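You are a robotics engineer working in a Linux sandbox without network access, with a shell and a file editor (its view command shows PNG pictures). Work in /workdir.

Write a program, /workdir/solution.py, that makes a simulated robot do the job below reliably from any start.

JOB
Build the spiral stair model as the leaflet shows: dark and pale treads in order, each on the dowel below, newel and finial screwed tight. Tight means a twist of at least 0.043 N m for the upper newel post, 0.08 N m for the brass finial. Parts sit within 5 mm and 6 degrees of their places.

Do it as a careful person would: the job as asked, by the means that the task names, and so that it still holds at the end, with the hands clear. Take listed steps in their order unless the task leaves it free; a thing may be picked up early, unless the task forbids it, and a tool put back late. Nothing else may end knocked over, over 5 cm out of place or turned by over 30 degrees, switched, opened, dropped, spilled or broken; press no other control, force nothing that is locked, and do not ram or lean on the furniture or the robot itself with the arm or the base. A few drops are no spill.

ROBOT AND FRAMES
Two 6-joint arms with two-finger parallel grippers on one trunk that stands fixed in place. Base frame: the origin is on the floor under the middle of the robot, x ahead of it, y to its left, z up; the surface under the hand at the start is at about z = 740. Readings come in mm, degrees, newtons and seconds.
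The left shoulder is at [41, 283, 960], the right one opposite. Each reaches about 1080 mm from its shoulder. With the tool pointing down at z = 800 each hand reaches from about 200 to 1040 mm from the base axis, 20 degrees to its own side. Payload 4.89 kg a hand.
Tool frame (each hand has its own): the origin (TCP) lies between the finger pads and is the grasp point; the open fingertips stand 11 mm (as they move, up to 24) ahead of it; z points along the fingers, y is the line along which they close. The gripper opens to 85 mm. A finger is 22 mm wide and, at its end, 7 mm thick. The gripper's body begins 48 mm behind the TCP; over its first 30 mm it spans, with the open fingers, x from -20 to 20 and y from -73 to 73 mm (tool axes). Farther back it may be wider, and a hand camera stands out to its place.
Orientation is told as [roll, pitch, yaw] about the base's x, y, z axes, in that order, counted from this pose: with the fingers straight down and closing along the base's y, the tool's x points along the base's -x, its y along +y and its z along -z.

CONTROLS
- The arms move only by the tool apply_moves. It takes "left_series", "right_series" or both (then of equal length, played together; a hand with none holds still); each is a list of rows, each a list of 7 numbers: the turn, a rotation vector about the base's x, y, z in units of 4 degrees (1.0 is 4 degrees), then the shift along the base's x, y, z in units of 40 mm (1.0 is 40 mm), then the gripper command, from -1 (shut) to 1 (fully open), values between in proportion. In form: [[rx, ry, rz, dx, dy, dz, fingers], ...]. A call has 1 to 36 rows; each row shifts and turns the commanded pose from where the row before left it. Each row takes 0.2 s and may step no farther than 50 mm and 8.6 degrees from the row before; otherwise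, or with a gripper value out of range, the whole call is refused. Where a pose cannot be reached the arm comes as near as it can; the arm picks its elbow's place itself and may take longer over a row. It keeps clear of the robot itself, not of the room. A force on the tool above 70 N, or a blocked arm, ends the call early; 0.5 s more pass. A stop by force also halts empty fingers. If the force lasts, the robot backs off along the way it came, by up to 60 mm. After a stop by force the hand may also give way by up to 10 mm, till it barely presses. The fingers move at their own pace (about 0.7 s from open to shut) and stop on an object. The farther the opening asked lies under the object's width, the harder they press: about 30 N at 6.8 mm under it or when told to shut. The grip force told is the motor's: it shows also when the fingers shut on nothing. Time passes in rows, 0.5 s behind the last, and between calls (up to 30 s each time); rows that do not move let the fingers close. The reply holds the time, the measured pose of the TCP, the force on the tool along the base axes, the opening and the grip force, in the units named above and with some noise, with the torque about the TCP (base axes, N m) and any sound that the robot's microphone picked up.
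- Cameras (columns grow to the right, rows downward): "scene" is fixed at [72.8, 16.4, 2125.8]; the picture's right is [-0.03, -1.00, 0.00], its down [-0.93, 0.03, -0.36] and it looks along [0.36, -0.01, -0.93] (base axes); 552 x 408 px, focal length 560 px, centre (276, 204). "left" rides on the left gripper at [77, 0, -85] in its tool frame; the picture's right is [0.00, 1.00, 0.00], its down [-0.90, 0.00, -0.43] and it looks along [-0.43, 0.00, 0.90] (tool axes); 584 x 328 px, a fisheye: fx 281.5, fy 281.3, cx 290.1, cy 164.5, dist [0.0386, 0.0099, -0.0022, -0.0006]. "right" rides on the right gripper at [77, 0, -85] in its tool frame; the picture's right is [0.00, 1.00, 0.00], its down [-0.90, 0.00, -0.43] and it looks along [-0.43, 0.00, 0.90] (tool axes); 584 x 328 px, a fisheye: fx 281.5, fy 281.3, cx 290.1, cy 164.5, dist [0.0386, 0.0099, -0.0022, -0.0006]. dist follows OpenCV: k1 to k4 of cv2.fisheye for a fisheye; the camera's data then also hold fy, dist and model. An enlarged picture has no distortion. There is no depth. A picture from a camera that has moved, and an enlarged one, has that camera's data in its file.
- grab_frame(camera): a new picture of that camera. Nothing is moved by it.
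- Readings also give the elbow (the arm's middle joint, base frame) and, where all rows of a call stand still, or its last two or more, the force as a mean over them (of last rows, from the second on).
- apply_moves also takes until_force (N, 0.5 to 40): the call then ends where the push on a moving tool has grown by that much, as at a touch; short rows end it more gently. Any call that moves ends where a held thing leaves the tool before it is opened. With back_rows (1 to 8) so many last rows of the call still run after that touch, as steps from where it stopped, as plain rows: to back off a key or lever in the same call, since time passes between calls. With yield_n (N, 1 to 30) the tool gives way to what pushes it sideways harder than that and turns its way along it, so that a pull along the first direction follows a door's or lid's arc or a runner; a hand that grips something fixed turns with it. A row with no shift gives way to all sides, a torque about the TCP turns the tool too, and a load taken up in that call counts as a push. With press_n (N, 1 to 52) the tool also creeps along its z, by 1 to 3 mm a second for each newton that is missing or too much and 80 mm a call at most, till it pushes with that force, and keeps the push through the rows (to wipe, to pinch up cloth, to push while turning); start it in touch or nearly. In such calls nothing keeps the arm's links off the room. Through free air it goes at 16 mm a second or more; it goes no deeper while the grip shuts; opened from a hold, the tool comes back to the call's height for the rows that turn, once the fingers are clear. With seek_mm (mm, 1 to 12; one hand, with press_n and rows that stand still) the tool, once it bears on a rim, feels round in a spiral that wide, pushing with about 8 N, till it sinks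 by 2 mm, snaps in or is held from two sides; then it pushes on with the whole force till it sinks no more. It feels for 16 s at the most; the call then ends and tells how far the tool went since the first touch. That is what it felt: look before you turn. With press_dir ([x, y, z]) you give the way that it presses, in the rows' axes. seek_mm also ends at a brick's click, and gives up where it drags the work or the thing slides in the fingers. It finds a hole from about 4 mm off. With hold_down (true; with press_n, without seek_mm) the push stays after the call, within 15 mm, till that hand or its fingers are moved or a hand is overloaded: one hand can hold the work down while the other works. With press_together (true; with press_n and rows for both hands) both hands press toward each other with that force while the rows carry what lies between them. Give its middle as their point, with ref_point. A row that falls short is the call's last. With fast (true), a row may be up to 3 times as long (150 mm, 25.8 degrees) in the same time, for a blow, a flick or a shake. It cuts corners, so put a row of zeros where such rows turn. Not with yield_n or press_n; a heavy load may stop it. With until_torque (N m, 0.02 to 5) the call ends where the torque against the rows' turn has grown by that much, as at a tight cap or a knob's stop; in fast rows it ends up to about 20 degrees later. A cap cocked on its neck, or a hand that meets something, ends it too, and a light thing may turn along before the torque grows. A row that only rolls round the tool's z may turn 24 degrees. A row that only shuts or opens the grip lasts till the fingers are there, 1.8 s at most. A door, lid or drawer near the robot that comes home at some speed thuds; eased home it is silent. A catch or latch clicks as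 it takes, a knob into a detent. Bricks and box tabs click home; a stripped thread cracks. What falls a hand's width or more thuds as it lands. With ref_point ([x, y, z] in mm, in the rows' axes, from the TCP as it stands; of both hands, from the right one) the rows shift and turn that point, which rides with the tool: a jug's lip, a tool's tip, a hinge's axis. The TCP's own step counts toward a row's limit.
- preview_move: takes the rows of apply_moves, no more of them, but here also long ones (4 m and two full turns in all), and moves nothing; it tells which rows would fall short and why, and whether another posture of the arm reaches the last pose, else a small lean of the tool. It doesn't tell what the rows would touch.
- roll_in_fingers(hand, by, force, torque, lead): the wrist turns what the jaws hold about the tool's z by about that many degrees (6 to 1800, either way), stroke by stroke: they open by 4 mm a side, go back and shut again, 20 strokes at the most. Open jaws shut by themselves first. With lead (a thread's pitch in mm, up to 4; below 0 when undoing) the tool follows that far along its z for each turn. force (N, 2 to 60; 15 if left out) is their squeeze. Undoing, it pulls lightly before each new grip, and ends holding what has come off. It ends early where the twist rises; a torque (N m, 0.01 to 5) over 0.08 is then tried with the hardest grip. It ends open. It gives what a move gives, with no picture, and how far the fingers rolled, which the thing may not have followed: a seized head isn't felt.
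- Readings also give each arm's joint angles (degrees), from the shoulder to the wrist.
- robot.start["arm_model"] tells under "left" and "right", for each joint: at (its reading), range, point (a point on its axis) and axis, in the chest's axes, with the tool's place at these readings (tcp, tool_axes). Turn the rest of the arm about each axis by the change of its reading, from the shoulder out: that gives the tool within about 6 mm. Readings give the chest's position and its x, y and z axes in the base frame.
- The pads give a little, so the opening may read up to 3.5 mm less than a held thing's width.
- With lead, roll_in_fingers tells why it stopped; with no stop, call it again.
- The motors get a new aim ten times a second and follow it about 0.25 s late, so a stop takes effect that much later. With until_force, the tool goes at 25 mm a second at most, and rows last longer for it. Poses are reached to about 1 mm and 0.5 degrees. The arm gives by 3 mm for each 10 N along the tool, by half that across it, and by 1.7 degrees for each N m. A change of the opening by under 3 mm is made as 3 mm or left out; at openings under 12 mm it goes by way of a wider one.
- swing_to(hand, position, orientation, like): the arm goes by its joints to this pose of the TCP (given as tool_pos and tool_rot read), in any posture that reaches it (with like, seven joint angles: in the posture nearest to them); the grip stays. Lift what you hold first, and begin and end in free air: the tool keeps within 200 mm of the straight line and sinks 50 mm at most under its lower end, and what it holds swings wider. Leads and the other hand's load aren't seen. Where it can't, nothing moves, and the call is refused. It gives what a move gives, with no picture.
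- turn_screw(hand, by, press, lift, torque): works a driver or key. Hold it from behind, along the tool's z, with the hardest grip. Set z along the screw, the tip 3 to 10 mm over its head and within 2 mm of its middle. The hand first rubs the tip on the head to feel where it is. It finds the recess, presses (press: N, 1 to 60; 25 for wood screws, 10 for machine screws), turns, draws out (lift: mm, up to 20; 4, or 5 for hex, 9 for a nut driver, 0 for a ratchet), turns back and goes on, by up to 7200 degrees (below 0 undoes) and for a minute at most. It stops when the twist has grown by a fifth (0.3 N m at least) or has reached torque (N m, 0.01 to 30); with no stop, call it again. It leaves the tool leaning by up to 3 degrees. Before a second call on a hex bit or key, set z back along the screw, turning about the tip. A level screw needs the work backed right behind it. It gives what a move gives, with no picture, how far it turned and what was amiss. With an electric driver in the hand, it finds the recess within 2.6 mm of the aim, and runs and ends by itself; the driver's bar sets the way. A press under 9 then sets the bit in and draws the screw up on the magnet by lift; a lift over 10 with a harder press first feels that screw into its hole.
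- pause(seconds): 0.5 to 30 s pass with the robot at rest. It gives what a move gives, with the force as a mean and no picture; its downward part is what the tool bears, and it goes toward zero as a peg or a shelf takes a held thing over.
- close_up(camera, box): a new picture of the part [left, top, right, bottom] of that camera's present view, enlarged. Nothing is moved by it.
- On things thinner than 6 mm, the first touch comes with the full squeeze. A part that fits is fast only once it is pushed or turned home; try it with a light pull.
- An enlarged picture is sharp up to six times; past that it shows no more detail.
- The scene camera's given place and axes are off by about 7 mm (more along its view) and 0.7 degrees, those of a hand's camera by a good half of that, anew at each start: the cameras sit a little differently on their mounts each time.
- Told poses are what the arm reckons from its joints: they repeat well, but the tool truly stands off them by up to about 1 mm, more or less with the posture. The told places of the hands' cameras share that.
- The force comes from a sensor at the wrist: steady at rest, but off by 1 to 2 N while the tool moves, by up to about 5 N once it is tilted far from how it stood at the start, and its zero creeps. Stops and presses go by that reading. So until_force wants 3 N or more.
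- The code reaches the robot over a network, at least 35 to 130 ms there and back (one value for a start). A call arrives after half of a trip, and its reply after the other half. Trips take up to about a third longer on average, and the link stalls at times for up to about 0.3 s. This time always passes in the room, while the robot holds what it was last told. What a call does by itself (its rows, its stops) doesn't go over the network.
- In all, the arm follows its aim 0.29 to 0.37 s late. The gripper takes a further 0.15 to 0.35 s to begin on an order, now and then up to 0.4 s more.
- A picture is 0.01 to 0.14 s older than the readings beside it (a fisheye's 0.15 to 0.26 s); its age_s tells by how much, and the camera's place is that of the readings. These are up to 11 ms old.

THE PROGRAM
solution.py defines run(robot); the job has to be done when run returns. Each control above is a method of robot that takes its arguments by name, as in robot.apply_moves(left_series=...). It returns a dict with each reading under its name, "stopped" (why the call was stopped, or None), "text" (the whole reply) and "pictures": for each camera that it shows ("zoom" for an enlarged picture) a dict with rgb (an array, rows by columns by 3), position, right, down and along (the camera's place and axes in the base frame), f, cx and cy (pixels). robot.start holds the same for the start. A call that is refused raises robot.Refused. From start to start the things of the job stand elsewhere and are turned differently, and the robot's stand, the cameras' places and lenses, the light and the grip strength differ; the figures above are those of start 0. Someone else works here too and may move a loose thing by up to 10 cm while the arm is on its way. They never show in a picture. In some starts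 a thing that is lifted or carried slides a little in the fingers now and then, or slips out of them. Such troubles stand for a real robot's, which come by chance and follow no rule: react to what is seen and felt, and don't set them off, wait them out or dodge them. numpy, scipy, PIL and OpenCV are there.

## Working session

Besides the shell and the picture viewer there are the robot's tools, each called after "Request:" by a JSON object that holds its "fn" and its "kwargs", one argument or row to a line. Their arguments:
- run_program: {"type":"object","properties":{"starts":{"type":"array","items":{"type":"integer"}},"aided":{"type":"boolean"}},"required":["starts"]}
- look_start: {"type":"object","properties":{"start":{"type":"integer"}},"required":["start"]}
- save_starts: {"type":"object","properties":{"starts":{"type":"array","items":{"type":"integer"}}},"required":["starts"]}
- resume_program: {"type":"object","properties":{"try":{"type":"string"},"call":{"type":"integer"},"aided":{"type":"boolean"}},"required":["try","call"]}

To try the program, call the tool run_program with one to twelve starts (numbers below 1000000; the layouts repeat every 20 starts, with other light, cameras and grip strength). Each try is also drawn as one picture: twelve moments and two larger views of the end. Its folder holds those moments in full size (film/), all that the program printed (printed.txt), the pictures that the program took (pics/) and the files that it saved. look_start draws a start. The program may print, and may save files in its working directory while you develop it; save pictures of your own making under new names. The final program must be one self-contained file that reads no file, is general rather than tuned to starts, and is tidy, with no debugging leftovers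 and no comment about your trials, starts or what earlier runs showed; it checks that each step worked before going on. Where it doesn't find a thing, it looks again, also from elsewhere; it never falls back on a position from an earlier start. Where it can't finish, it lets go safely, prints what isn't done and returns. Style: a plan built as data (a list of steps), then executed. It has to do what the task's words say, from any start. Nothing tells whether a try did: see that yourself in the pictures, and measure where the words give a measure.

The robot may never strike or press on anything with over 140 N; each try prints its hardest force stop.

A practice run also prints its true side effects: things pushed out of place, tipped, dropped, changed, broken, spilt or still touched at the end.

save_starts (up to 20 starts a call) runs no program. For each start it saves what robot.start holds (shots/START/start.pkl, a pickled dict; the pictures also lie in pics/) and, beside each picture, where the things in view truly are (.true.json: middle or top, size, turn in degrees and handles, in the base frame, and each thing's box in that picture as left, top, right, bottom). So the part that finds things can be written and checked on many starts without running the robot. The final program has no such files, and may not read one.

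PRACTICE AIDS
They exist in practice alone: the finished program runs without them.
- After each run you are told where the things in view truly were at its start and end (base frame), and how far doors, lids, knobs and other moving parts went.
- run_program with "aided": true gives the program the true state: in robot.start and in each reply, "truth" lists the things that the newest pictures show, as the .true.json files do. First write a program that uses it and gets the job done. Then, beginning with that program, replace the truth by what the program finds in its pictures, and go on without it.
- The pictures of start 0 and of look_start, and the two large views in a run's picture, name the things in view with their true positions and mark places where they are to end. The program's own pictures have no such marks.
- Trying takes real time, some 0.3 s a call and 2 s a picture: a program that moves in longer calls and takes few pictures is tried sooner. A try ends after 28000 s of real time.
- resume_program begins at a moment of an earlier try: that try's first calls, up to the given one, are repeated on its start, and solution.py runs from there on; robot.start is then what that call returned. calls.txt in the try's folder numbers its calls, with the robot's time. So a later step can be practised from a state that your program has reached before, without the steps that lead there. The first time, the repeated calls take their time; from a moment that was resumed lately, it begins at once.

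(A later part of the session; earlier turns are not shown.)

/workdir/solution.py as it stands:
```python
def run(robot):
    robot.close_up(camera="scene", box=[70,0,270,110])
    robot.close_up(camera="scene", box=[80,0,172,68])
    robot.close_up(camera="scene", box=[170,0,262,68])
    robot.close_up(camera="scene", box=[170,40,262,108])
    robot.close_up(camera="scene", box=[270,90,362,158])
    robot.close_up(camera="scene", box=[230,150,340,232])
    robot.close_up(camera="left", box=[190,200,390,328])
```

View /workdir/pics/a.png

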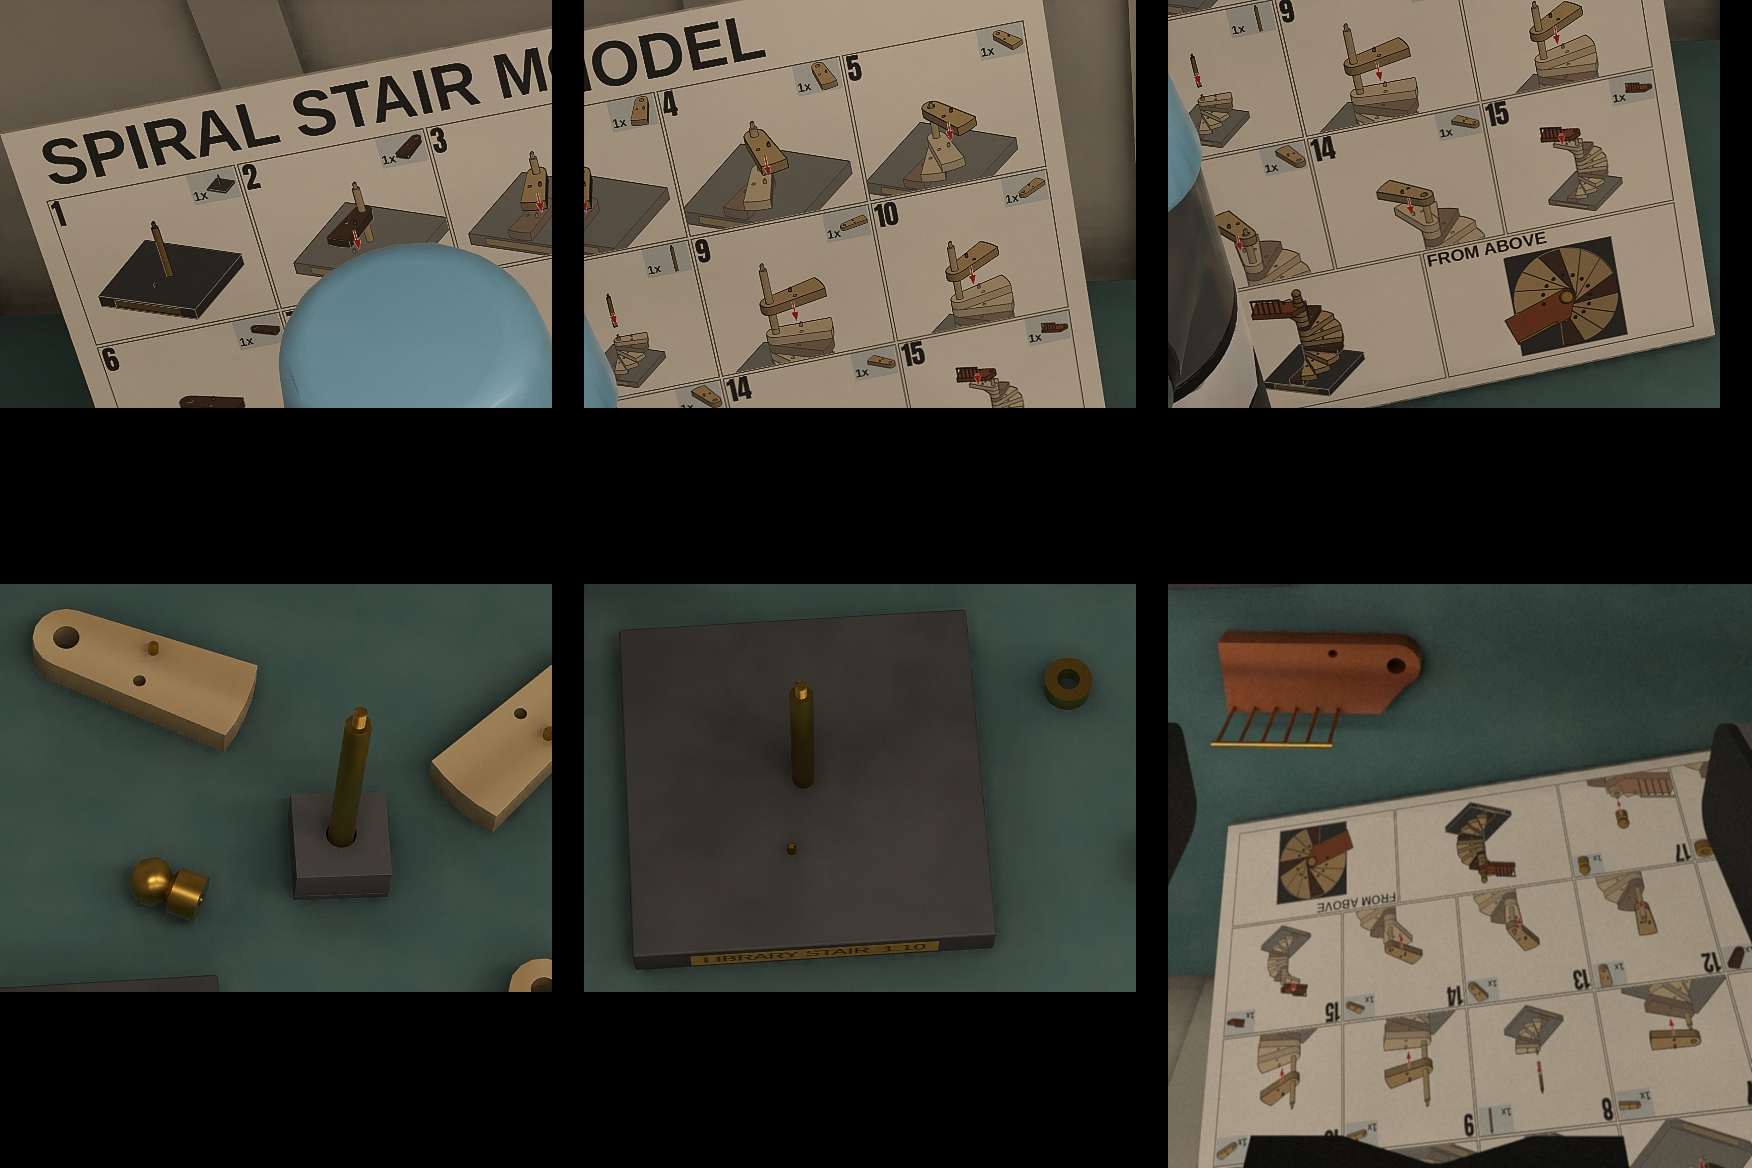

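```bash
cd /workdir; python3 -c "
import json,pickle,numpy as np
for s in range(20):
    T={}
    for c in ('scene','left','right'):
        for t in json.load(open(f'shots/{s}/pics/000_{c}.true.json'))['things']:
            T[(t['name'],tuple(t['centre']))]=t
    d=pickle.load(open(f'shots/{s}/start.pkl','rb'))
    print('---',s,len(T),d['left_tool_pos'],d['left_tool_rot'],d['right_tool_pos'],d['right_tool_rot'],d['chest position'],d['pictures']['scene']['position'],d['pictures']['scene']['f'],d['pictures']['left']['f'],d['pictures']['right']['f'])
    for (n,c),t in T.items():
        if 'tread' not in n: print('   ',n,c,t['size'],t['yaw'],t['tilt'],t['foot_top_z'])
    P=np.array([c for (n,c) in T if 'tread' in n]); print('    treads',len(P),sum('dark' in n for n,c in T),P.min(0),P.max(0), set((tuple(t['size']),t['tilt']) for (n,c),t in T.items() if 'tread' in n))
"
```

```text
--- 0 16 [636.9, 204.1, 1073.5] [0.0, 0.0, 0.1] [576.9, -336.8, 1005.5] [0.3, -0.1, -0.3] [-0.1, 0.0, 960.1] [  72.8   16.4 2125.8] 560.5 281.5 281.5
    stair model plinth (652.0, 4.0, 810.0) [190.0, 190.0, 141.0] -88.0 0 [740.0, 881.0]
    stair landing (815.0, 114.0, 769.0) [131.0, 54.0, 58.0] -91.0 0 [740.0, 798.0]
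    brass collar (710.0, -143.0, 746.0) [26.0, 26.0, 12.0] -166.0 0 [740.0, 752.0]
    upper newel post (820.0, -150.0, 807.0) [12.0, 12.0, 127.0] -90.0 0 [744.0, 871.0]
    treads 12 3 [ 426. -360.  751.] [918. 358. 751.] {((108.0, 41.0, 23.0), 0)}
--- 1 16 [643.0, 179.7, 987.3] [0.0, 0.0, 0.0] [597.7, -440.2, 987.1] [0.0, 0.0, 0.0] [0.0, -0.2, 960.1] [ 411.8 -260.6 1868.5] 373.4 281.5 281.5
    stair model plinth (609.0, -2.0, 810.0) [190.0, 190.0, 141.0] -97.0 0 [740.0, 881.0]
    stair landing (776.0, 81.0, 769.0) [131.0, 54.0, 58.0] -82.0 0 [740.0, 798.0]
    brass collar (788.0, -392.0, 746.0) [26.0, 26.0, 12.0] -38.0 0 [740.0, 752.0]
    upper newel post (770.0, -150.0, 807.0) [12.0, 12.0, 127.0] -90.0 0 [744.0, 871.0]
    treads 12 3 [ 364. -343.  751.] [865. 400. 751.] {((108.0, 41.0, 23.0), 0)}
--- 2 16 [528.7, 185.5, 1044.2] [0.0, 0.0, 0.1] [597.5, -309.5, 1003.5] [0.1, 0.0, 0.2] [-0.1, -0.1, 960.0] [ 146.8 1043.3 1722.4] 560.5 281.5 281.5
    stair model plinth (559.0, 102.0, 810.0) [190.0, 190.0, 141.0] -85.0 0 [740.0, 881.0]
    stair landing (746.0, 193.0, 769.0) [131.0, 54.0, 58.0] 68.0 0 [740.0, 798.0]
    brass collar (693.0, -39.0, 746.0) [26.0, 26.0, 12.0] -155.0 0 [740.0, 752.0]
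    upper newel post (770.0, -50.0, 807.0) [12.0, 12.0, 127.0] -90.0 0 [744.0, 871.0]
    treads 12 3 [ 414. -314.  751.] [898. 478. 751.] {((108.0, 41.0, 23.0), 0)}
--- 3 16 [546.0, 126.4, 1027.2] [0.0, 0.0, 0.1] [593.0, -300.9, 1007.4] [0.0, 0.0, 0.1] [0.1, -0.0, 960.0] [ 3.1090e+02 -1.2000e+00  1.8641e+03] 417.1 281.5 281.5
    stair model plinth (607.0, -3.0, 810.0) [190.0, 190.0, 141.0] -92.0 0 [740.0, 881.0]
    stair landing (768.0, 138.0, 769.0) [131.0, 54.0, 58.0] 84.0 0 [740.0, 798.0]
    brass collar (809.0, -258.0, 746.0) [26.0, 26.0, 12.0] -4.0 0 [740.0, 752.0]
    upper newel post (770.0, -150.0, 807.0) [12.0, 12.0, 127.0] -90.0 0 [744.0, 871.0]
    treads 12 3 [ 332. -411.  751.] [857. 377. 751.] {((108.0, 41.0, 23.0), 0)}
--- 4 16 [548.1, 119.0, 1070.6] [0.0, 0.0, 0.0] [550.2, -347.2, 1021.7] [0.0, 0.0, 0.0] [-0.2, -0.0, 960.0] [ 467.  -246.2 1870.5] 390.7 281.5 281.5
    stair model plinth (632.0, -61.0, 810.0) [190.0, 190.0, 141.0] -87.0 0 [740.0, 881.0]
    stair landing (822.0, 86.0, 769.0) [131.0, 54.0, 58.0] 84.0 0 [740.0, 798.0]
    brass collar (706.0, -501.0, 746.0) [26.0, 26.0, 12.0] -105.0 0 [740.0, 752.0]
    upper newel post (820.0, -200.0, 807.0) [12.0, 12.0, 127.0] -90.0 0 [744.0, 871.0]
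    treads 12 3 [ 420. -411.  751.] [871. 311. 751.] {((108.0, 41.0, 23.0), 0)}
--- 5 16 [541.2, 148.6, 1093.6] [0.0, -0.1, 0.1] [708.5, -366.6, 1027.0] [-0.1, 0.0, 0.1] [0.0, -0.1, 960.0] [ 521.1 -255.4 1835.3] 365.6 281.5 281.5
    stair model plinth (657.0, -44.0, 810.0) [190.0, 190.0, 141.0] -89.0 0 [740.0, 881.0]
    stair landing (825.0, 178.0, 769.0) [131.0, 54.0, 58.0] 91.0 0 [740.0, 798.0]
    brass collar (725.0, -228.0, 746.0) [26.0, 26.0, 12.0] 166.0 0 [740.0, 752.0]
    upper newel post (820.0, -200.0, 807.0) [12.0, 12.0, 127.0] -90.0 0 [744.0, 871.0]
    treads 12 3 [ 443. -454.  751.] [897. 318. 751.] {((108.0, 41.0, 23.0), 0)}
--- 6 16 [510.8, 230.4, 1084.8] [0.0, 0.0, 0.0] [568.1, -286.9, 1026.9] [0.0, 0.0, 0.0] [0.1, -0.1, 960.2] [ 332.8  786.7 1537.4] 496.0 281.5 281.5
    stair model plinth (651.0, 101.0, 810.0) [190.0, 190.0, 141.0] -93.0 0 [740.0, 881.0]
    stair landing (797.0, 306.0, 769.0) [131.0, 54.0, 58.0] 91.0 0 [740.0, 798.0]
    brass collar (716.0, -57.0, 746.0) [26.0, 26.0, 12.0] 16.0 0 [740.0, 752.0]
    upper newel post (820.0, -50.0, 807.0) [12.0, 12.0, 127.0] -90.0 0 [744.0, 871.0]
    treads 12 3 [ 439. -354.  751.] [941. 505. 751.] {((108.0, 41.0, 23.0), 0)}
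--- 7 16 [554.9, 78.2, 1004.2] [0.0, 0.0, 0.0] [659.3, -415.0, 1039.2] [0.0, 0.0, 0.0] [0.1, -0.1, 960.0] [ 196.9  -88.3 2217.8] 560.5 281.5 281.5
    stair model plinth (750.0, -108.0, 810.0) [190.0, 190.0, 141.0] 6.0 0 [740.0, 881.0]
    stair landing (866.0, 98.0, 769.0) [131.0, 54.0, 58.0] 94.0 0 [740.0, 798.0]
    brass collar (604.0, -557.0, 746.0) [26.0, 26.0, 12.0] -171.0 0 [740.0, 752.0]
    upper newel post (870.0, -250.0, 807.0) [12.0, 12.0, 127.0] -90.0 0 [744.0, 871.0]
    treads 12 3 [ 490. -449.  751.] [1011.  297.  751.] {((108.0, 41.0, 23.0), 0)}
--- 8 16 [548.1, 117.7, 1080.4] [0.0, 0.0, 0.0] [708.0, -330.0, 1026.6] [0.0, -0.1, 0.0] [-0.1, -0.0, 960.1] [ 419.9 -330.4 1872.5] 403.0 281.5 281.5
    stair model plinth (552.0, 9.0, 810.0) [190.0, 190.0, 141.0] 177.0 0 [740.0, 881.0]
    stair landing (753.0, -16.0, 769.0) [131.0, 54.0, 58.0] -111.0 0 [740.0, 798.0]
    brass collar (766.0, -271.0, 746.0) [26.0, 26.0, 12.0] -144.0 0 [740.0, 752.0]
    upper newel post (770.0, -150.0, 807.0) [12.0, 12.0, 127.0] -90.0 0 [744.0, 871.0]
    treads 12 3 [ 342. -370.  751.] [871. 391. 751.] {((108.0, 41.0, 23.0), 0)}
--- 9 16 [626.5, 265.0, 1029.8] [0.0, 0.0, 0.1] [567.5, -313.1, 1009.5] [0.0, 0.1, 0.0] [-0.1, -0.1, 960.1] [ 319.  -254.9 2224.6] 531.2 281.5 281.5
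    stair model plinth (600.0, 9.0, 810.0) [190.0, 190.0, 141.0] -87.0 0 [740.0, 881.0]
    stair landing (762.0, 182.0, 769.0) [131.0, 54.0, 58.0] 90.0 0 [740.0, 798.0]
    brass collar (794.0, 46.0, 746.0) [26.0, 26.0, 12.0] 22.0 0 [740.0, 752.0]
    upper newel post (770.0, -150.0, 807.0) [12.0, 12.0, 127.0] -90.0 0 [744.0, 871.0]
    treads 12 3 [ 371. -415.  751.] [775. 395. 751.] {((108.0, 41.0, 23.0), 0)}
--- 10 16 [595.6, 127.8, 1050.3] [-0.1, 0.0, 0.0] [643.0, -383.6, 987.2] [0.0, 0.0, 0.0] [0.0, -0.1, 960.0] [ 336.9 -346.8 1820.6] 384.6 281.5 281.5
    stair model plinth (582.0, -54.0, 810.0) [190.0, 190.0, 141.0] -95.0 0 [740.0, 881.0]
    stair landing (759.0, 99.0, 769.0) [131.0, 54.0, 58.0] 102.0 0 [740.0, 798.0]
    brass collar (554.0, -493.0, 746.0) [26.0, 26.0, 12.0] 101.0 0 [740.0, 752.0]
    upper newel post (770.0, -200.0, 807.0) [12.0, 12.0, 127.0] -90.0 0 [744.0, 871.0]
    treads 12 3 [ 419. -416.  751.] [911. 343. 751.] {((108.0, 41.0, 23.0), 0)}
--- 11 16 [670.0, 317.0, 1089.1] [0.0, 0.0, 0.0] [521.7, -203.5, 1059.5] [0.0, 0.0, 0.0] [0.0, 0.1, 960.0] [ 203.2  -19.9 1821. ] 453.4 281.5 281.5
    stair model plinth (614.0, 59.0, 810.0) [190.0, 190.0, 141.0] -87.0 0 [740.0, 881.0]
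    stair landing (764.0, 240.0, 769.0) [131.0, 54.0, 58.0] 89.0 0 [740.0, 798.0]
    brass collar (959.0, -240.0, 746.0) [26.0, 26.0, 12.0] -180.0 0 [740.0, 752.0]
    upper newel post (770.0, -100.0, 807.0) [12.0, 12.0, 127.0] -90.0 0 [744.0, 871.0]
    treads 12 3 [ 422. -306.  751.] [860. 418. 751.] {((108.0, 41.0, 23.0), 0)}
--- 12 16 [551.2, 100.4, 1028.3] [0.0, 0.0, 0.0] [657.7, -408.1, 992.8] [0.0, 0.0, 0.0] [0.0, -0.0, 960.1] [ 311.6 -305.9 2163.2] 560.5 281.5 281.5
    stair model plinth (622.0, -115.0, 810.0) [190.0, 190.0, 141.0] -90.0 0 [740.0, 881.0]
    stair landing (745.0, 91.0, 769.0) [131.0, 54.0, 58.0] 93.0 0 [740.0, 798.0]
    brass collar (538.0, -418.0, 746.0) [26.0, 26.0, 12.0] -100.0 0 [740.0, 752.0]
    upper newel post (770.0, -250.0, 807.0) [12.0, 12.0, 127.0] -90.0 0 [744.0, 871.0]
    treads 12 3 [ 428. -476.  751.] [923. 269. 751.] {((108.0, 41.0, 23.0), 0)}
--- 13 16 [542.4, 141.9, 1091.3] [0.0, 0.0, 0.1] [549.6, -313.3, 994.5] [0.0, 0.0, 0.1] [-0.0, 0.0, 959.8] [ 476.9 -260.2 1839.4] 394.9 281.5 281.5
    stair model plinth (573.0, -3.0, 810.0) [190.0, 190.0, 141.0] 95.0 0 [740.0, 881.0]
    stair landing (777.0, 267.0, 769.0) [131.0, 54.0, 58.0] 103.0 0 [740.0, 798.0]
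    brass collar (739.0, -398.0, 746.0) [26.0, 26.0, 12.0] 16.0 0 [740.0, 752.0]
    upper newel post (820.0, -150.0, 807.0) [12.0, 12.0, 127.0] -90.0 0 [744.0, 871.0]
    treads 12 3 [ 455. -422.  751.] [903. 436. 751.] {((108.0, 41.0, 23.0), 0)}
--- 14 16 [626.8, 186.1, 995.8] [0.0, 0.0, 0.0] [586.0, -237.9, 1004.1] [-0.1, 0.1, 0.0] [0.0, -0.3, 960.1] [ 327.4   73.9 1825.4] 427.6 281.5 281.5
    stair model plinth (681.0, 42.0, 810.0) [190.0, 190.0, 141.0] -95.0 0 [740.0, 881.0]
    stair landing (754.0, 245.0, 769.0) [131.0, 54.0, 58.0] 90.0 0 [740.0, 798.0]
    brass collar (807.0, -349.0, 746.0) [26.0, 26.0, 12.0] 55.0 0 [740.0, 752.0]
    upper newel post (770.0, -100.0, 807.0) [12.0, 12.0, 127.0] -90.0 0 [744.0, 871.0]
    treads 12 3 [ 368. -326.  751.] [884. 405. 751.] {((108.0, 41.0, 23.0), 0)}
--- 15 16 [595.4, 132.2, 1016.7] [0.0, 0.0, 0.0] [613.9, -378.1, 1086.0] [-0.1, 0.0, 0.0] [-0.1, -0.1, 960.0] [ 434.3 -116.4 1875.5] 374.7 281.5 281.5
    stair model plinth (563.0, -62.0, 810.0) [190.0, 190.0, 141.0] -178.0 0 [740.0, 881.0]
    stair landing (744.0, 133.0, 769.0) [131.0, 54.0, 58.0] 95.0 0 [740.0, 798.0]
    brass collar (721.0, -289.0, 746.0) [26.0, 26.0, 12.0] -133.0 0 [740.0, 752.0]
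    upper newel post (770.0, -200.0, 807.0) [12.0, 12.0, 127.0] -90.0 0 [744.0, 871.0]
    treads 12 3 [ 415. -415.  751.] [872. 342. 751.] {((108.0, 41.0, 23.0), 0)}
--- 16 16 [551.7, 98.6, 1002.6] [0.0, 0.0, -0.1] [636.1, -297.8, 1034.0] [0.0, 0.0, 0.1] [-0.0, 0.1, 960.1] [ 545.2 -180.3 1869.8] 368.7 281.5 281.5
    stair model plinth (726.0, -85.0, 810.0) [190.0, 190.0, 141.0] 168.0 0 [740.0, 881.0]
    stair landing (849.0, 118.0, 769.0) [131.0, 54.0, 58.0] -84.0 0 [740.0, 798.0]
    brass collar (786.0, -245.0, 746.0) [26.0, 26.0, 12.0] -146.0 0 [740.0, 752.0]
    upper newel post (870.0, -200.0, 807.0) [12.0, 12.0, 127.0] -90.0 0 [744.0, 871.0]
    treads 12 3 [ 470. -359.  751.] [960. 322. 751.] {((108.0, 41.0, 23.0), 0)}
--- 17 16 [532.6, 174.5, 1066.6] [0.0, 0.0, 0.0] [562.8, -209.7, 1010.6] [0.0, 0.0, 0.0] [0.1, -0.1, 959.9] [ 268.1 -125.5 2281.9] 560.5 281.5 281.5
    stair model plinth (636.0, 40.0, 810.0) [190.0, 190.0, 141.0] -78.0 0 [740.0, 881.0]
    stair landing (764.0, 240.0, 769.0) [131.0, 54.0, 58.0] 92.0 0 [740.0, 798.0]
    brass collar (758.0, -189.0, 746.0) [26.0, 26.0, 12.0] 124.0 0 [740.0, 752.0]
    upper newel post (770.0, -100.0, 807.0) [12.0, 12.0, 127.0] -90.0 0 [744.0, 871.0]
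    treads 12 3 [ 354. -300.  751.] [927. 438. 751.] {((108.0, 41.0, 23.0), 0)}
--- 18 16 [546.4, 126.7, 1037.4] [0.0, 0.0, 0.0] [559.1, -321.3, 1018.2] [0.1, 0.0, 0.0] [-0.1, 0.1, 960.0] [ 382.2 -195.3 1831. ] 345.1 281.5 281.5
    stair model plinth (705.0, -93.0, 810.0) [190.0, 190.0, 141.0] -87.0 0 [740.0, 881.0]
    stair landing (816.0, 108.0, 769.0) [131.0, 54.0, 58.0] 71.0 0 [740.0, 798.0]
    brass collar (985.0, -118.0, 746.0) [26.0, 26.0, 12.0] -64.0 0 [740.0, 752.0]
    upper newel post (870.0, -250.0, 807.0) [12.0, 12.0, 127.0] -90.0 0 [744.0, 871.0]
    treads 12 3 [ 484. -530.  751.] [1003.  274.  751.] {((108.0, 41.0, 23.0), 0)}
--- 19 16 [660.7, 131.2, 1000.9] [0.0, 0.0, 0.0] [665.4, -458.8, 1029.8] [0.0, -0.1, 0.0] [-0.1, 0.0, 960.0] [ 138.1 -726.8 1382.8] 517.9 281.5 281.5
    stair model plinth (673.0, -39.0, 810.0) [190.0, 190.0, 141.0] -171.0 0 [740.0, 881.0]
    stair landing (709.0, 338.0, 769.0) [131.0, 54.0, 58.0] 98.0 0 [740.0, 798.0]
    brass collar (481.0, -166.0, 746.0) [26.0, 26.0, 12.0] 62.0 0 [740.0, 752.0]
    upper newel post (770.0, -200.0, 807.0) [12.0, 12.0, 127.0] -90.0 0 [744.0, 871.0]
    treads 12 3 [ 455. -425.  751.] [901. 403. 751.] {((108.0, 41.0, 23.0), 0)}
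```

```bash
mkdir -p /workdir/dev; cd /workdir; cat > dev/base.py <<'E'
import numpy as np, cv2
from scipy.spatial.transform import Rotation as Rot
R0 = np.diag([-1.0, 1.0, -1.0])
def rpy(r, p, y):
    return Rot.from_euler("xyz", [r, p, y], degrees=True).as_matrix() @ R0
def project(cam, P):
    d = np.asarray(P, float) - cam["position"]
    x, y, z = d @ np.asarray(cam["right"]), d @ np.asarray(cam["down"]), d @ np.asarray(cam["along"])
    if cam.get("model") == "fisheye":
        r = np.hypot(x, y) + 1e-9
        t = np.arctan2(r, z); k = cam["dist"]; t2 = t * t
        s = t * (1 + t2 * (k[0] + t2 * (k[1] + t2 * (k[2] + t2 * k[3])))) / r
        return np.stack([cam["f"] * x * s + cam["cx"], cam["fy"] * y * s + cam["cy"]], -1)
    return np.stack([cam["f"] * x / z + cam["cx"], cam["f"] * y / z + cam["cy"]], -1)
def rays(cam, uv):
    uv = np.asarray(uv, float)
    x = (uv[..., 0] - cam["cx"]) / cam["f"]; y = (uv[..., 1] - cam["cy"]) / cam.get("fy", cam["f"])
    z = np.ones_like(x)
    if cam.get("model") == "fisheye":
        td = np.hypot(x, y) + 1e-9; t = td.copy(); k = cam["dist"]
        for _ in range(8):
            t2 = t * t
            t = td / (1 + t2 * (k[0] + t2 * (k[1] + t2 * (k[2] + t2 * k[3]))))
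        x, y, z = x / td * np.sin(t), y / td * np.sin(t), np.cos(t)
    d = x[..., None] * np.asarray(cam["right"]) + y[..., None] * np.asarray(cam["down"]) + z[..., None] * np.asarray(cam["along"])
    return d / np.linalg.norm(d, axis=-1, keepdims=True)
def on_plane(cam, uv, z):
    d = rays(cam, uv); p = np.asarray(cam["position"])
    return p + d * ((z - p[2]) / d[..., 2])[..., None]
class Bot:
    def __init__(s, robot):
        s.robot = robot; s.r = robot.start; s.grip = {"left": 1.0, "right": 1.0}
    def pos(s, h): return np.array(s.r[h + "_tool_pos"], float)
    def rot(s, h): return rpy(*s.r[h + "_tool_rot"])
    def rows(s, h, p, R=None, grip=None, step=40, turn=8, n=None):
        p0, Rn = s.pos(h), s.rot(h)
        if grip is not None: s.grip[h] = grip / 42.5 - 1
        d = np.asarray(p, float) - p0
        w = np.zeros(3) if R is None else Rot.from_matrix(R @ Rn.T).as_rotvec(degrees=True)
        n = n or max(1, int(np.ceil(max(np.linalg.norm(d) / step, np.linalg.norm(w) / turn))))
        return [[*(w / n / 4), *(d / n / 40), s.grip[h]]] * n
    def go(s, h, p, R=None, grip=None, step=40, turn=8, **kw):
        rows = s.rows(h, p, R, grip, step, turn)
        for i in range(0, len(rows), 36):
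            s.r = s.robot.apply_moves(**{h + "_series": [list(map(float, r)) for r in rows[i:i + 36]]}, **kw)
        return s.r
    def zoom(s, cam, P, half):
        pic = s.robot.grab_frame(camera=cam)["pictures"][cam]
        u, v = project(pic, P)
        return s.robot.close_up(camera=cam, box=[int(u - half), int(v - half), int(u + half), int(v + half)])["pictures"]["zoom"]
E
cat > dev/ld.py <<'E'
import json,pickle,numpy as np,sys
from PIL import Image
sys.path.insert(0,'/workdir/dev')
def load(f):
    f=f.replace('.png','').replace('.json','')
    c=json.load(open(f+'.json'))
    c={k:(np.array(v) if isinstance(v,list) else v) for k,v in c.items()}
    c['rgb']=np.array(Image.open(f+'.png').convert('RGB'))
    return c
E
python3 -c "
import sys; sys.path.insert(0,'dev')
from ld import *; from base import *
c=load('shots/0/pics/000_scene')
print(on_plane(c,[[103,112],[260,97]],740))
c=load('shots/7/pics/000_scene')
print(on_plane(c,[[112,149],[254,114]],740))
c=load('shots/2/pics/000_scene')
print(on_plane(c,[[111,283],[223,176]],740))
c=load('shots/14/pics/000_scene')
print(on_plane(c,[[117,150],[268,112]],740))
"
cat dev/base.py > solution.py; cat >> solution.py <<'E'
def run(robot):
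    b = Bot(robot)
    b.go("right", [450, -480, 1050], rpy(0,0,0))
    print(b.r["text"]); print(b.r.keys(), b.r["pictures"].keys())
    b.go("left", [450, 520, 1080], rpy(0,0,0))
    pic = robot.grab_frame(camera="scene")["pictures"]["scene"]
    b.go("left", [760, 230, 1080], rpy(0,-20,0))
    print(b.r["text"])
    robot.close_up(camera="left", box=[130, 30, 450, 300])
E
```

```text
[[909.61828922 483.87412136 740.        ]
 [946.41379319  37.62544925 740.        ]]
[[ 920.29272295  345.07329146  740.        ]
 [1009.92123242  -71.39823218  740.        ]]
[[827.29070869 583.03418005 740.        ]
 [809.99106551 173.42236551 740.        ]]
[[821.96355973 487.47776393 740.        ]
 [918.02085219  68.0114535  740.        ]]
```

Request:
{"fn": "run_program", "kwargs": {
  "starts": [0,1,2,3]
}}

```text
start 0: the program ran to its end; ended at 8 s after 5 calls; force stops 0; side effects: none; picture: runs/003_start0/film.png
truly, at the start (base frame, mm): stair model plinth middle [652.0, 4.0, 810.0], turned -88.0 degrees; dark stair tread middle [584.0, 314.0, 751.0], turned 118.0 degrees; pale stair tread middle [476.0, -60.0, 751.0], turned 68.0 degrees; pale stair tread middle [702.0, -232.0, 751.0], turned 172.0 degrees; pale stair tread middle [427.0, 89.0, 751.0], turned 103.0 degrees; dark stair tread middle [607.0, -360.0, 751.0], turned -90.0 degrees; pale stair tread middle [699.0, 358.0, 751.0], turned 130.0 degrees; pale stair tread middle [726.0, -328.0, 751.0], turned 38.0 degrees; pale stair tread middle [918.0, -62.0, 751.0], turned -115.0 degrees; dark stair tread middle [597.0, -227.0, 751.0], turned -101.0 degrees; pale stair tread middle [880.0, -247.0, 751.0], turned 132.0 degrees; pale stair tread middle [558.0, 168.0, 751.0],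 turned 21.0 degrees; pale stair tread middle [426.0, -213.0, 751.0], turned -42.0 degrees; stair landing middle [815.0, 114.0, 769.0], turned -91.0 degrees; brass collar middle [710.0, -143.0, 746.0], turned -166.0 degrees; upper newel post middle [820.0, -150.0, 807.0], turned -90.0 degrees
truly, at the end (base frame, mm): stair model plinth middle [652.0, 4.0, 810.0], turned -88.0 degrees; dark stair tread middle [584.0, 314.0, 751.0], turned 118.0 degrees; pale stair tread middle [476.0, -60.0, 751.0], turned 68.0 degrees; pale stair tread middle [702.0, -232.0, 751.0], turned 172.0 degrees; pale stair tread middle [427.0, 89.0, 751.0], turned 103.0 degrees; dark stair tread middle [607.0, -360.0, 751.0], turned -90.0 degrees; pale stair tread middle [699.0, 358.0, 751.0], turned 130.0 degrees; pale stair tread middle [726.0, -328.0, 751.0], turned 38.0 degrees; pale stair tread middle [918.0, -62.0, 751.0], turned -115.0 degrees; dark stair tread middle [597.0, -227.0, 751.0], turned -101.0 degrees; pale stair tread middle [880.0, -247.0, 751.0], turned 132.0 degrees; pale stair tread middle [558.0, 168.0, 751.0], turned 21.0 degrees; pale stair tread middle [426.0, -213.0, 751.0], turned -42.0 degrees; stair landing middle [815.0, 114.0, 769.0], turned -91.0 degrees; brass collar middle [710.0, -143.0, 746.0], turned -166.0 degrees; upper newel post middle [820.0, -150.0, 807.0], turned -90.0 degrees
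time: 1.6
left_tool_pos: [637.1, 203.7, 1073.4]
left_tool_rot: [0.0, 0.0, 0.1]
left_contact_force: [-0.2, 0.6, 0.0]
left_ft_torque: [-0.09, -0.03, -0.01]
left_finger_gap: 85.1
left_finger_force: 0.1
left_joint angles: [8.0, 15.4, 0.0, 82.5, 98.0, 90.0, 8.1]
left_elbow: [171.0, 397.0, 1370.0]
right_tool_pos: [450.0, -479.8, 1050.1]
right_tool_rot: [0.3, -0.3, -0.2]
right_contact_force: [0.4, -0.1, 0.2]
right_ft_torque: [0.02, 0.07, -0.01]
right_finger_gap: 85.1
right_finger_force: 0.1
right_joint angles: [-28.8, -15.6, 0.0, 117.0, 101.5, 89.6, -28.6]
right_elbow: [-36.9, -359.1, 1368.9]
right joints allow a turn about the tool's z of: [200.0, -140.0]
chest position: [0.0, 0.0, 960.1]
chest axes: [[1.0, -0.0001, -0.0001], [0.0001, 1.0, 0.0], [0.0001, 0.0, 1.0]]
dict_keys(['stopped', 'text', 'time', 'left_tool_pos', 'left_tool_rot', 'left_contact_force', 'left_ft_torque', 'left_finger_gap', 'left_finger_force', 'left_joint angles', 'left_elbow', 'right_tool_pos', 'right_tool_rot', 'right_contact_force', 'right_ft_torque', 'right_finger_gap', 'right_finger_force', 'right_joint angles', 'right_elbow', "right joints allow a turn about the tool's z of", 'chest position', 'chest axes', 'pictures']) dict_keys([])
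time: 8.1
left_tool_pos: [759.7, 231.3, 1081.4]
left_tool_rot: [0.4, -19.7, -0.3]
left_contact_force: [1.0, 0.8, 0.8]
left_ft_torque: [-0.09, 0.17, -0.05]
left_finger_gap: 85.1
left_finger_force: 0.0
left_joint angles: [5.1, 21.3, 0.0, 80.5, 121.4, 92.0, 4.5]
left_elbow: [212.9, 399.2, 1356.1]
right_tool_pos: [449.9, -479.8, 1050.1]
right_tool_rot: [0.1, -0.1, -0.2]
right_contact_force: [0.1, 0.0, 0.4]
right_ft_torque: [0.0, 0.01, -0.01]
right_finger_gap: 85.1
right_finger_force: 0.1
right_joint angles: [-28.7, -15.5, 0.0, 116.9, 101.4, 89.9, -28.5]
right_elbow: [-35.9, -358.9, 1368.9]
left joints allow a turn about the tool's z of: [180.0, -170.0]
chest position: [0.0, 0.0, 960.1]
chest axes: [[1.0, 0.0, -0.0001], [0.0, 1.0, 0.0], [0.0001, 0.0, 1.0]]

start 1: the program ran to its end; ended at 8 s after 5 calls; force stops 0; side effects: none; picture: runs/003_start1/film.png
truly, at the start (base frame, mm): stair model plinth middle [609.0, -2.0, 810.0], turned -97.0 degrees; dark stair tread middle [624.0, 308.0, 751.0], turned -180.0 degrees; pale stair tread middle [404.0, -113.0, 751.0], turned -84.0 degrees; pale stair tread middle [711.0, -343.0, 751.0], turned -88.0 degrees; pale stair tread middle [758.0, 278.0, 751.0], turned -87.0 degrees; dark stair tread middle [582.0, -237.0, 751.0], turned 67.0 degrees; pale stair tread middle [520.0, 182.0, 751.0], turned 156.0 degrees; pale stair tread middle [798.0, -45.0, 751.0], turned -17.0 degrees; pale stair tread middle [645.0, 180.0, 751.0], turned 113.0 degrees; dark stair tread middle [389.0, -295.0, 751.0], turned -93.0 degrees; pale stair tread middle [673.0, -185.0, 751.0], turned -77.0 degrees; pale stair tread middle [364.0, 400.0, 751.0], turned -118.0 degrees; pale stair tread middle [865.0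, -157.0, 751.0], turned -41.0 degrees; stair landing middle [776.0, 81.0, 769.0], turned -82.0 degrees; brass collar middle [788.0, -392.0, 746.0], turned -38.0 degrees; upper newel post middle [770.0, -150.0, 807.0], turned -90.0 degrees
truly, at the end (base frame, mm): stair model plinth middle [609.0, -2.0, 810.0], turned -97.0 degrees; dark stair tread middle [624.0, 308.0, 751.0], turned -180.0 degrees; pale stair tread middle [404.0, -113.0, 751.0], turned -84.0 degrees; pale stair tread middle [711.0, -343.0, 751.0], turned -88.0 degrees; pale stair tread middle [758.0, 278.0, 751.0], turned -87.0 degrees; dark stair tread middle [582.0, -237.0, 751.0], turned 67.0 degrees; pale stair tread middle [520.0, 182.0, 751.0], turned 156.0 degrees; pale stair tread middle [798.0, -45.0, 751.0], turned -17.0 degrees; pale stair tread middle [645.0, 180.0, 751.0], turned 113.0 degrees; dark stair tread middle [389.0, -295.0, 751.0], turned -93.0 degrees; pale stair tread middle [673.0, -185.0, 751.0], turned -77.0 degrees; pale stair tread middle [364.0, 400.0, 751.0], turned -118.0 degrees; pale stair tread middle [865.0, -157.0, 751.0], turned -41.0 degrees; stair landing middle [776.0, 81.0, 769.0], turned -82.0 degrees; brass collar middle [788.0, -392.0, 746.0], turned -38.0 degrees; upper newel post middle [770.0, -150.0, 807.0], turned -90.0 degrees
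time: 1.7
left_tool_pos: [643.0, 179.7, 987.3]
left_tool_rot: [0.0, 0.0, 0.0]
left_contact_force: [0.3, -0.1, 0.1]
left_ft_torque: [-0.02, 0.04, 0.0]
left_finger_gap: 85.1
left_finger_force: 0.0
left_joint angles: [10.1, 20.1, 0.0, 89.2, 109.3, 90.0, 10.1]
left_elbow: [203.0, 386.8, 1359.0]
right_tool_pos: [449.9, -479.8, 1050.1]
right_tool_rot: [0.0, -0.3, 0.0]
right_contact_force: [0.4, 0.3, -0.7]
right_ft_torque: [-0.03, 0.07, -0.01]
right_finger_gap: 85.1
right_finger_force: 0.1
right_joint angles: [-28.7, -15.6, 0.0, 117.0, 101.6, 89.8, -28.7]
right_elbow: [-37.0, -358.9, 1369.0]
right joints allow a turn about the tool's z of: [200.0, -140.0]
chest position: [0.0, -0.2, 960.1]
chest axes: [[1.0, -0.0001, 0.0], [0.0001, 1.0, 0.0], [0.0, 0.0, 1.0]]
dict_keys(['stopped', 'text', 'time', 'left_tool_pos', 'left_tool_rot', 'left_contact_force', 'left_ft_torque', 'left_finger_gap', 'left_finger_force', 'left_joint angles', 'left_elbow', 'right_tool_pos', 'right_tool_rot', 'right_contact_force', 'right_ft_torque', 'right_finger_gap', 'right_finger_force', 'right_joint angles', 'right_elbow', "right joints allow a turn about the tool's z of", 'chest position', 'chest axes', 'pictures']) dict_keys([])
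time: 7.8
left_tool_pos: [759.8, 230.0, 1080.7]
left_tool_rot: [0.2, -19.8, 0.0]
left_contact_force: [0.6, 0.3, 0.2]
left_ft_torque: [-0.03, 0.08, 0.01]
left_finger_gap: 85.1
left_finger_force: 0.1
left_joint angles: [5.2, 21.4, 0.0, 80.6, 121.6, 92.0, 4.9]
left_elbow: [213.9, 398.9, 1356.1]
right_tool_pos: [450.0, -480.3, 1049.9]
right_tool_rot: [0.0, 0.0, 0.0]
right_contact_force: [-0.1, 0.0, -0.5]
right_ft_torque: [0.0, -0.01, -0.01]
right_finger_gap: 85.1
right_finger_force: 0.0
right_joint angles: [-28.6, -15.4, 0.0, 116.9, 101.5, 90.0, -28.6]
right_elbow: [-36.0, -360.0, 1369.8]
left joints allow a turn about the tool's z of: [180.0, -170.0]
chest position: [0.1, -0.3, 960.1]
chest axes: [[1.0, -0.0001, 0.0], [0.0001, 1.0, 0.0001], [0.0, -0.0001, 1.0]]

start 2: the program ran to its end; ended at 8 s after 5 calls; force stops 0; side effects: none; picture: runs/003_start2/film.png
truly, at the start (base frame, mm): stair model plinth middle [559.0, 102.0, 810.0], turned -85.0 degrees; dark stair tread middle [578.0, 459.0, 751.0], turned 171.0 degrees; pale stair tread middle [414.0, 294.0, 751.0], turned -152.0 degrees; pale stair tread middle [615.0, -83.0, 751.0], turned -90.0 degrees; pale stair tread middle [717.0, 478.0, 751.0], turned 6.0 degrees; dark stair tread middle [456.0, -314.0, 751.0], turned 106.0 degrees; pale stair tread middle [550.0, 266.0, 751.0], turned 161.0 degrees; pale stair tread middle [771.0, -306.0, 751.0], turned -59.0 degrees; pale stair tread middle [898.0, 65.0, 751.0], turned -122.0 degrees; dark stair tread middle [444.0, -69.0, 751.0], turned 3.0 degrees; pale stair tread middle [866.0, -182.0, 751.0], turned -80.0 degrees; pale stair tread middle [434.0, 426.0, 751.0], turned -87.0 degrees; pale stair tread middle [663.0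, -273.0, 751.0], turned -77.0 degrees; stair landing middle [746.0, 193.0, 769.0], turned 68.0 degrees; brass collar middle [693.0, -39.0, 746.0], turned -155.0 degrees; upper newel post middle [770.0, -50.0, 807.0], turned -90.0 degrees
truly, at the end (base frame, mm): stair model plinth middle [559.0, 102.0, 810.0], turned -85.0 degrees; dark stair tread middle [578.0, 459.0, 751.0], turned 171.0 degrees; pale stair tread middle [414.0, 294.0, 751.0], turned -152.0 degrees; pale stair tread middle [615.0, -83.0, 751.0], turned -90.0 degrees; pale stair tread middle [717.0, 478.0, 751.0], turned 6.0 degrees; dark stair tread middle [456.0, -314.0, 751.0], turned 106.0 degrees; pale stair tread middle [550.0, 266.0, 751.0], turned 161.0 degrees; pale stair tread middle [771.0, -306.0, 751.0], turned -59.0 degrees; pale stair tread middle [898.0, 65.0, 751.0], turned -122.0 degrees; dark stair tread middle [444.0, -69.0, 751.0], turned 3.0 degrees; pale stair tread middle [866.0, -182.0, 751.0], turned -80.0 degrees; pale stair tread middle [434.0, 426.0, 751.0], turned -87.0 degrees; pale stair tread middle [663.0, -273.0, 751.0], turned -77.0 degrees; stair landing middle [746.0, 193.0, 769.0], turned 68.0 degrees; brass collar middle [693.0, -39.0, 746.0], turned -155.0 degrees; upper newel post middle [770.0, -50.0, 807.0], turned -90.0 degrees
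time: 1.9
left_tool_pos: [528.6, 185.2, 1044.2]
left_tool_rot: [0.0, 0.0, 0.1]
left_contact_force: [-0.9, -0.2, -0.3]
left_ft_torque: [0.02, -0.11, -0.01]
left_finger_gap: 85.2
left_finger_force: 0.0
left_joint angles: [11.8, 3.7, 0.0, 100.7, 104.4, 90.0, 11.9]
left_elbow: [84.9, 407.9, 1384.1]
right_tool_pos: [449.9, -479.6, 1050.1]
right_tool_rot: [0.2, -0.2, 0.2]
right_contact_force: [-0.2, 1.2, -0.3]
right_ft_torque: [-0.17, -0.01, 0.0]
right_finger_gap: 85.2
right_finger_force: 0.1
right_joint angles: [-28.7, -15.6, 0.0, 117.0, 101.4, 89.7, -28.9]
right_elbow: [-36.9, -359.1, 1368.9]
right joints allow a turn about the tool's z of: [200.0, -140.0]
chest position: [-0.1, -0.2, 960.0]
chest axes: [[1.0, -0.0001, 0.0], [0.0001, 1.0, 0.0001], [0.0, -0.0001, 1.0]]
dict_keys(['stopped', 'text', 'time', 'left_tool_pos', 'left_tool_rot', 'left_contact_force', 'left_ft_torque', 'left_finger_gap', 'left_finger_force', 'left_joint angles', 'left_elbow', 'right_tool_pos', 'right_tool_rot', 'right_contact_force', 'right_ft_torque', 'right_finger_gap', 'right_finger_force', 'right_joint angles', 'right_elbow', "right joints allow a turn about the tool's z of", 'chest position', 'chest axes', 'pictures']) dict_keys([])
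time: 7.8
left_tool_pos: [759.6, 230.6, 1080.0]
left_tool_rot: [0.3, -20.1, -0.2]
left_contact_force: [-0.3, -0.2, 0.7]
left_ft_torque: [0.02, 0.02, -0.01]
left_finger_gap: 85.2
left_finger_force: 0.1
left_joint angles: [5.2, 21.2, 0.0, 81.0, 122.2, 92.0, 4.7]
left_elbow: [213.1, 399.1, 1356.0]
right_tool_pos: [449.9, -479.6, 1050.2]
right_tool_rot: [0.1, 0.0, 0.2]
right_contact_force: [-0.5, 0.4, 0.2]
right_ft_torque: [-0.05, -0.07, 0.0]
right_finger_gap: 85.2
right_finger_force: 0.0
right_joint angles: [-28.6, -15.5, 0.0, 116.9, 101.4, 89.9, -28.8]
right_elbow: [-35.9, -359.9, 1370.0]
left joints allow a turn about the tool's z of: [180.0, -170.0]
chest position: [-0.1, -0.1, 960.0]
chest axes: [[1.0, -0.0001, 0.0], [0.0001, 1.0, 0.0], [0.0, 0.0, 1.0]]

start 3: the program ran to its end; ended at 8 s after 5 calls; force stops 0; side effects: none; picture: runs/003_start3/film.png
truly, at the start (base frame, mm): stair model plinth middle [607.0, -3.0, 810.0], turned -92.0 degrees; dark stair tread middle [373.0, 227.0, 751.0], turned 60.0 degrees; pale stair tread middle [424.0, 111.0, 751.0], turned 1.0 degrees; pale stair tread middle [639.0, -200.0, 751.0], turned -81.0 degrees; pale stair tread middle [682.0, 208.0, 751.0], turned 74.0 degrees; dark stair tread middle [332.0, -284.0, 751.0], turned 83.0 degrees; pale stair tread middle [732.0, 377.0, 751.0], turned 153.0 degrees; pale stair tread middle [666.0, -365.0, 751.0], turned 168.0 degrees; pale stair tread middle [573.0, 202.0, 751.0], turned 93.0 degrees; dark stair tread middle [430.0, -27.0, 751.0], turned -8.0 degrees; pale stair tread middle [857.0, -60.0, 751.0], turned 176.0 degrees; pale stair tread middle [441.0, 365.0, 751.0], turned -21.0 degrees; pale stair tread middle [498.0, -411.0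, 751.0], turned 100.0 degrees; stair landing middle [768.0, 138.0, 769.0], turned 84.0 degrees; brass collar middle [809.0, -258.0, 746.0], turned -4.0 degrees; upper newel post middle [770.0, -150.0, 807.0], turned -90.0 degrees
truly, at the end (base frame, mm): stair model plinth middle [607.0, -3.0, 810.0], turned -92.0 degrees; dark stair tread middle [373.0, 227.0, 751.0], turned 60.0 degrees; pale stair tread middle [424.0, 111.0, 751.0], turned 1.0 degrees; pale stair tread middle [639.0, -200.0, 751.0], turned -81.0 degrees; pale stair tread middle [682.0, 208.0, 751.0], turned 74.0 degrees; dark stair tread middle [332.0, -284.0, 751.0], turned 83.0 degrees; pale stair tread middle [732.0, 377.0, 751.0], turned 153.0 degrees; pale stair tread middle [666.0, -365.0, 751.0], turned 168.0 degrees; pale stair tread middle [573.0, 202.0, 751.0], turned 93.0 degrees; dark stair tread middle [430.0, -27.0, 751.0], turned -8.0 degrees; pale stair tread middle [857.0, -60.0, 751.0], turned 176.0 degrees; pale stair tread middle [441.0, 365.0, 751.0], turned -21.0 degrees; pale stair tread middle [498.0, -411.0, 751.0], turned 100.0 degrees; stair landing middle [768.0, 138.0, 769.0], turned 84.0 degrees; brass collar middle [809.0, -258.0, 746.0], turned -4.0 degrees; upper newel post middle [770.0, -150.0, 807.0], turned -90.0 degrees
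time: 1.9
left_tool_pos: [546.0, 126.3, 1027.3]
left_tool_rot: [0.0, 0.0, 0.1]
left_contact_force: [0.4, 0.0, 0.3]
left_ft_torque: [0.0, 0.06, 0.0]
left_finger_gap: 85.1
left_finger_force: 0.0
left_joint angles: [17.5, 10.2, 0.0, 96.0, 106.2, 90.0, 17.5]
left_elbow: [130.0, 391.1, 1378.1]
right_tool_pos: [449.6, -480.9, 1050.6]
right_tool_rot: [0.2, -0.3, 0.1]
right_contact_force: [-0.3, -0.3, -0.1]
right_ft_torque: [0.04, -0.02, 0.01]
right_finger_gap: 85.1
right_finger_force: 0.0
right_joint angles: [-28.9, -15.6, 0.0, 117.0, 101.5, 89.7, -29.0]
right_elbow: [-37.0, -359.1, 1369.0]
right joints allow a turn about the tool's z of: [200.0, -140.0]
chest position: [0.1, -0.1, 960.0]
chest axes: [[1.0, -0.0001, 0.0], [0.0001, 1.0, 0.0001], [0.0, -0.0001, 1.0]]
dict_keys(['stopped', 'text', 'time', 'left_tool_pos', 'left_tool_rot', 'left_contact_force', 'left_ft_torque', 'left_finger_gap', 'left_finger_force', 'left_joint angles', 'left_elbow', 'right_tool_pos', 'right_tool_rot', 'right_contact_force', 'right_ft_torque', 'right_finger_gap', 'right_finger_force', 'right_joint angles', 'right_elbow', "right joints allow a turn about the tool's z of", 'chest position', 'chest axes', 'pictures']) dict_keys([])
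time: 7.8
left_tool_pos: [760.9, 229.1, 1079.4]
left_tool_rot: [0.3, -19.8, -0.2]
left_contact_force: [-0.3, 1.0, 0.7]
left_ft_torque: [-0.14, -0.01, -0.05]
left_finger_gap: 85.1
left_finger_force: 0.0
left_joint angles: [5.3, 21.6, 0.0, 80.5, 121.8, 92.0, 4.8]
left_elbow: [214.9, 398.9, 1355.0]
right_tool_pos: [450.1, -480.6, 1050.3]
right_tool_rot: [0.0, 0.0, 0.1]
right_contact_force: [-0.5, -0.2, -0.2]
right_ft_torque: [0.03, -0.07, 0.0]
right_finger_gap: 85.1
right_finger_force: 0.0
right_joint angles: [-28.7, -15.4, 0.0, 116.9, 101.5, 90.0, -28.7]
right_elbow: [-36.2, -360.1, 1370.1]
left joints allow a turn about the tool's z of: [180.0, -170.0]
chest position: [0.1, -0.1, 960.0]
chest axes: [[1.0, -0.0001, 0.0], [0.0001, 1.0, 0.0001], [0.0, -0.0001, 1.0]]
```

```bash
cd /workdir; ls runs/003_start0/pics; python3 -c "
from PIL import Image
import glob
W=Image.new('RGB',(584*2,584*2))
for i in range(4):
    f=sorted(glob.glob(f'runs/003_start{i}/pics/*zoom.png'))[-1]
    W.paste(Image.open(f).rotate(180),(584*(i%2),584*(i//2)))
W.save('pics/a.png')"
```

```text
000_left.json
000_left.png
000_right.json
000_right.png
000_scene.json
000_scene.png
003_scene.json
003_scene.png
005_zoom.json
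005_zoom.png
```

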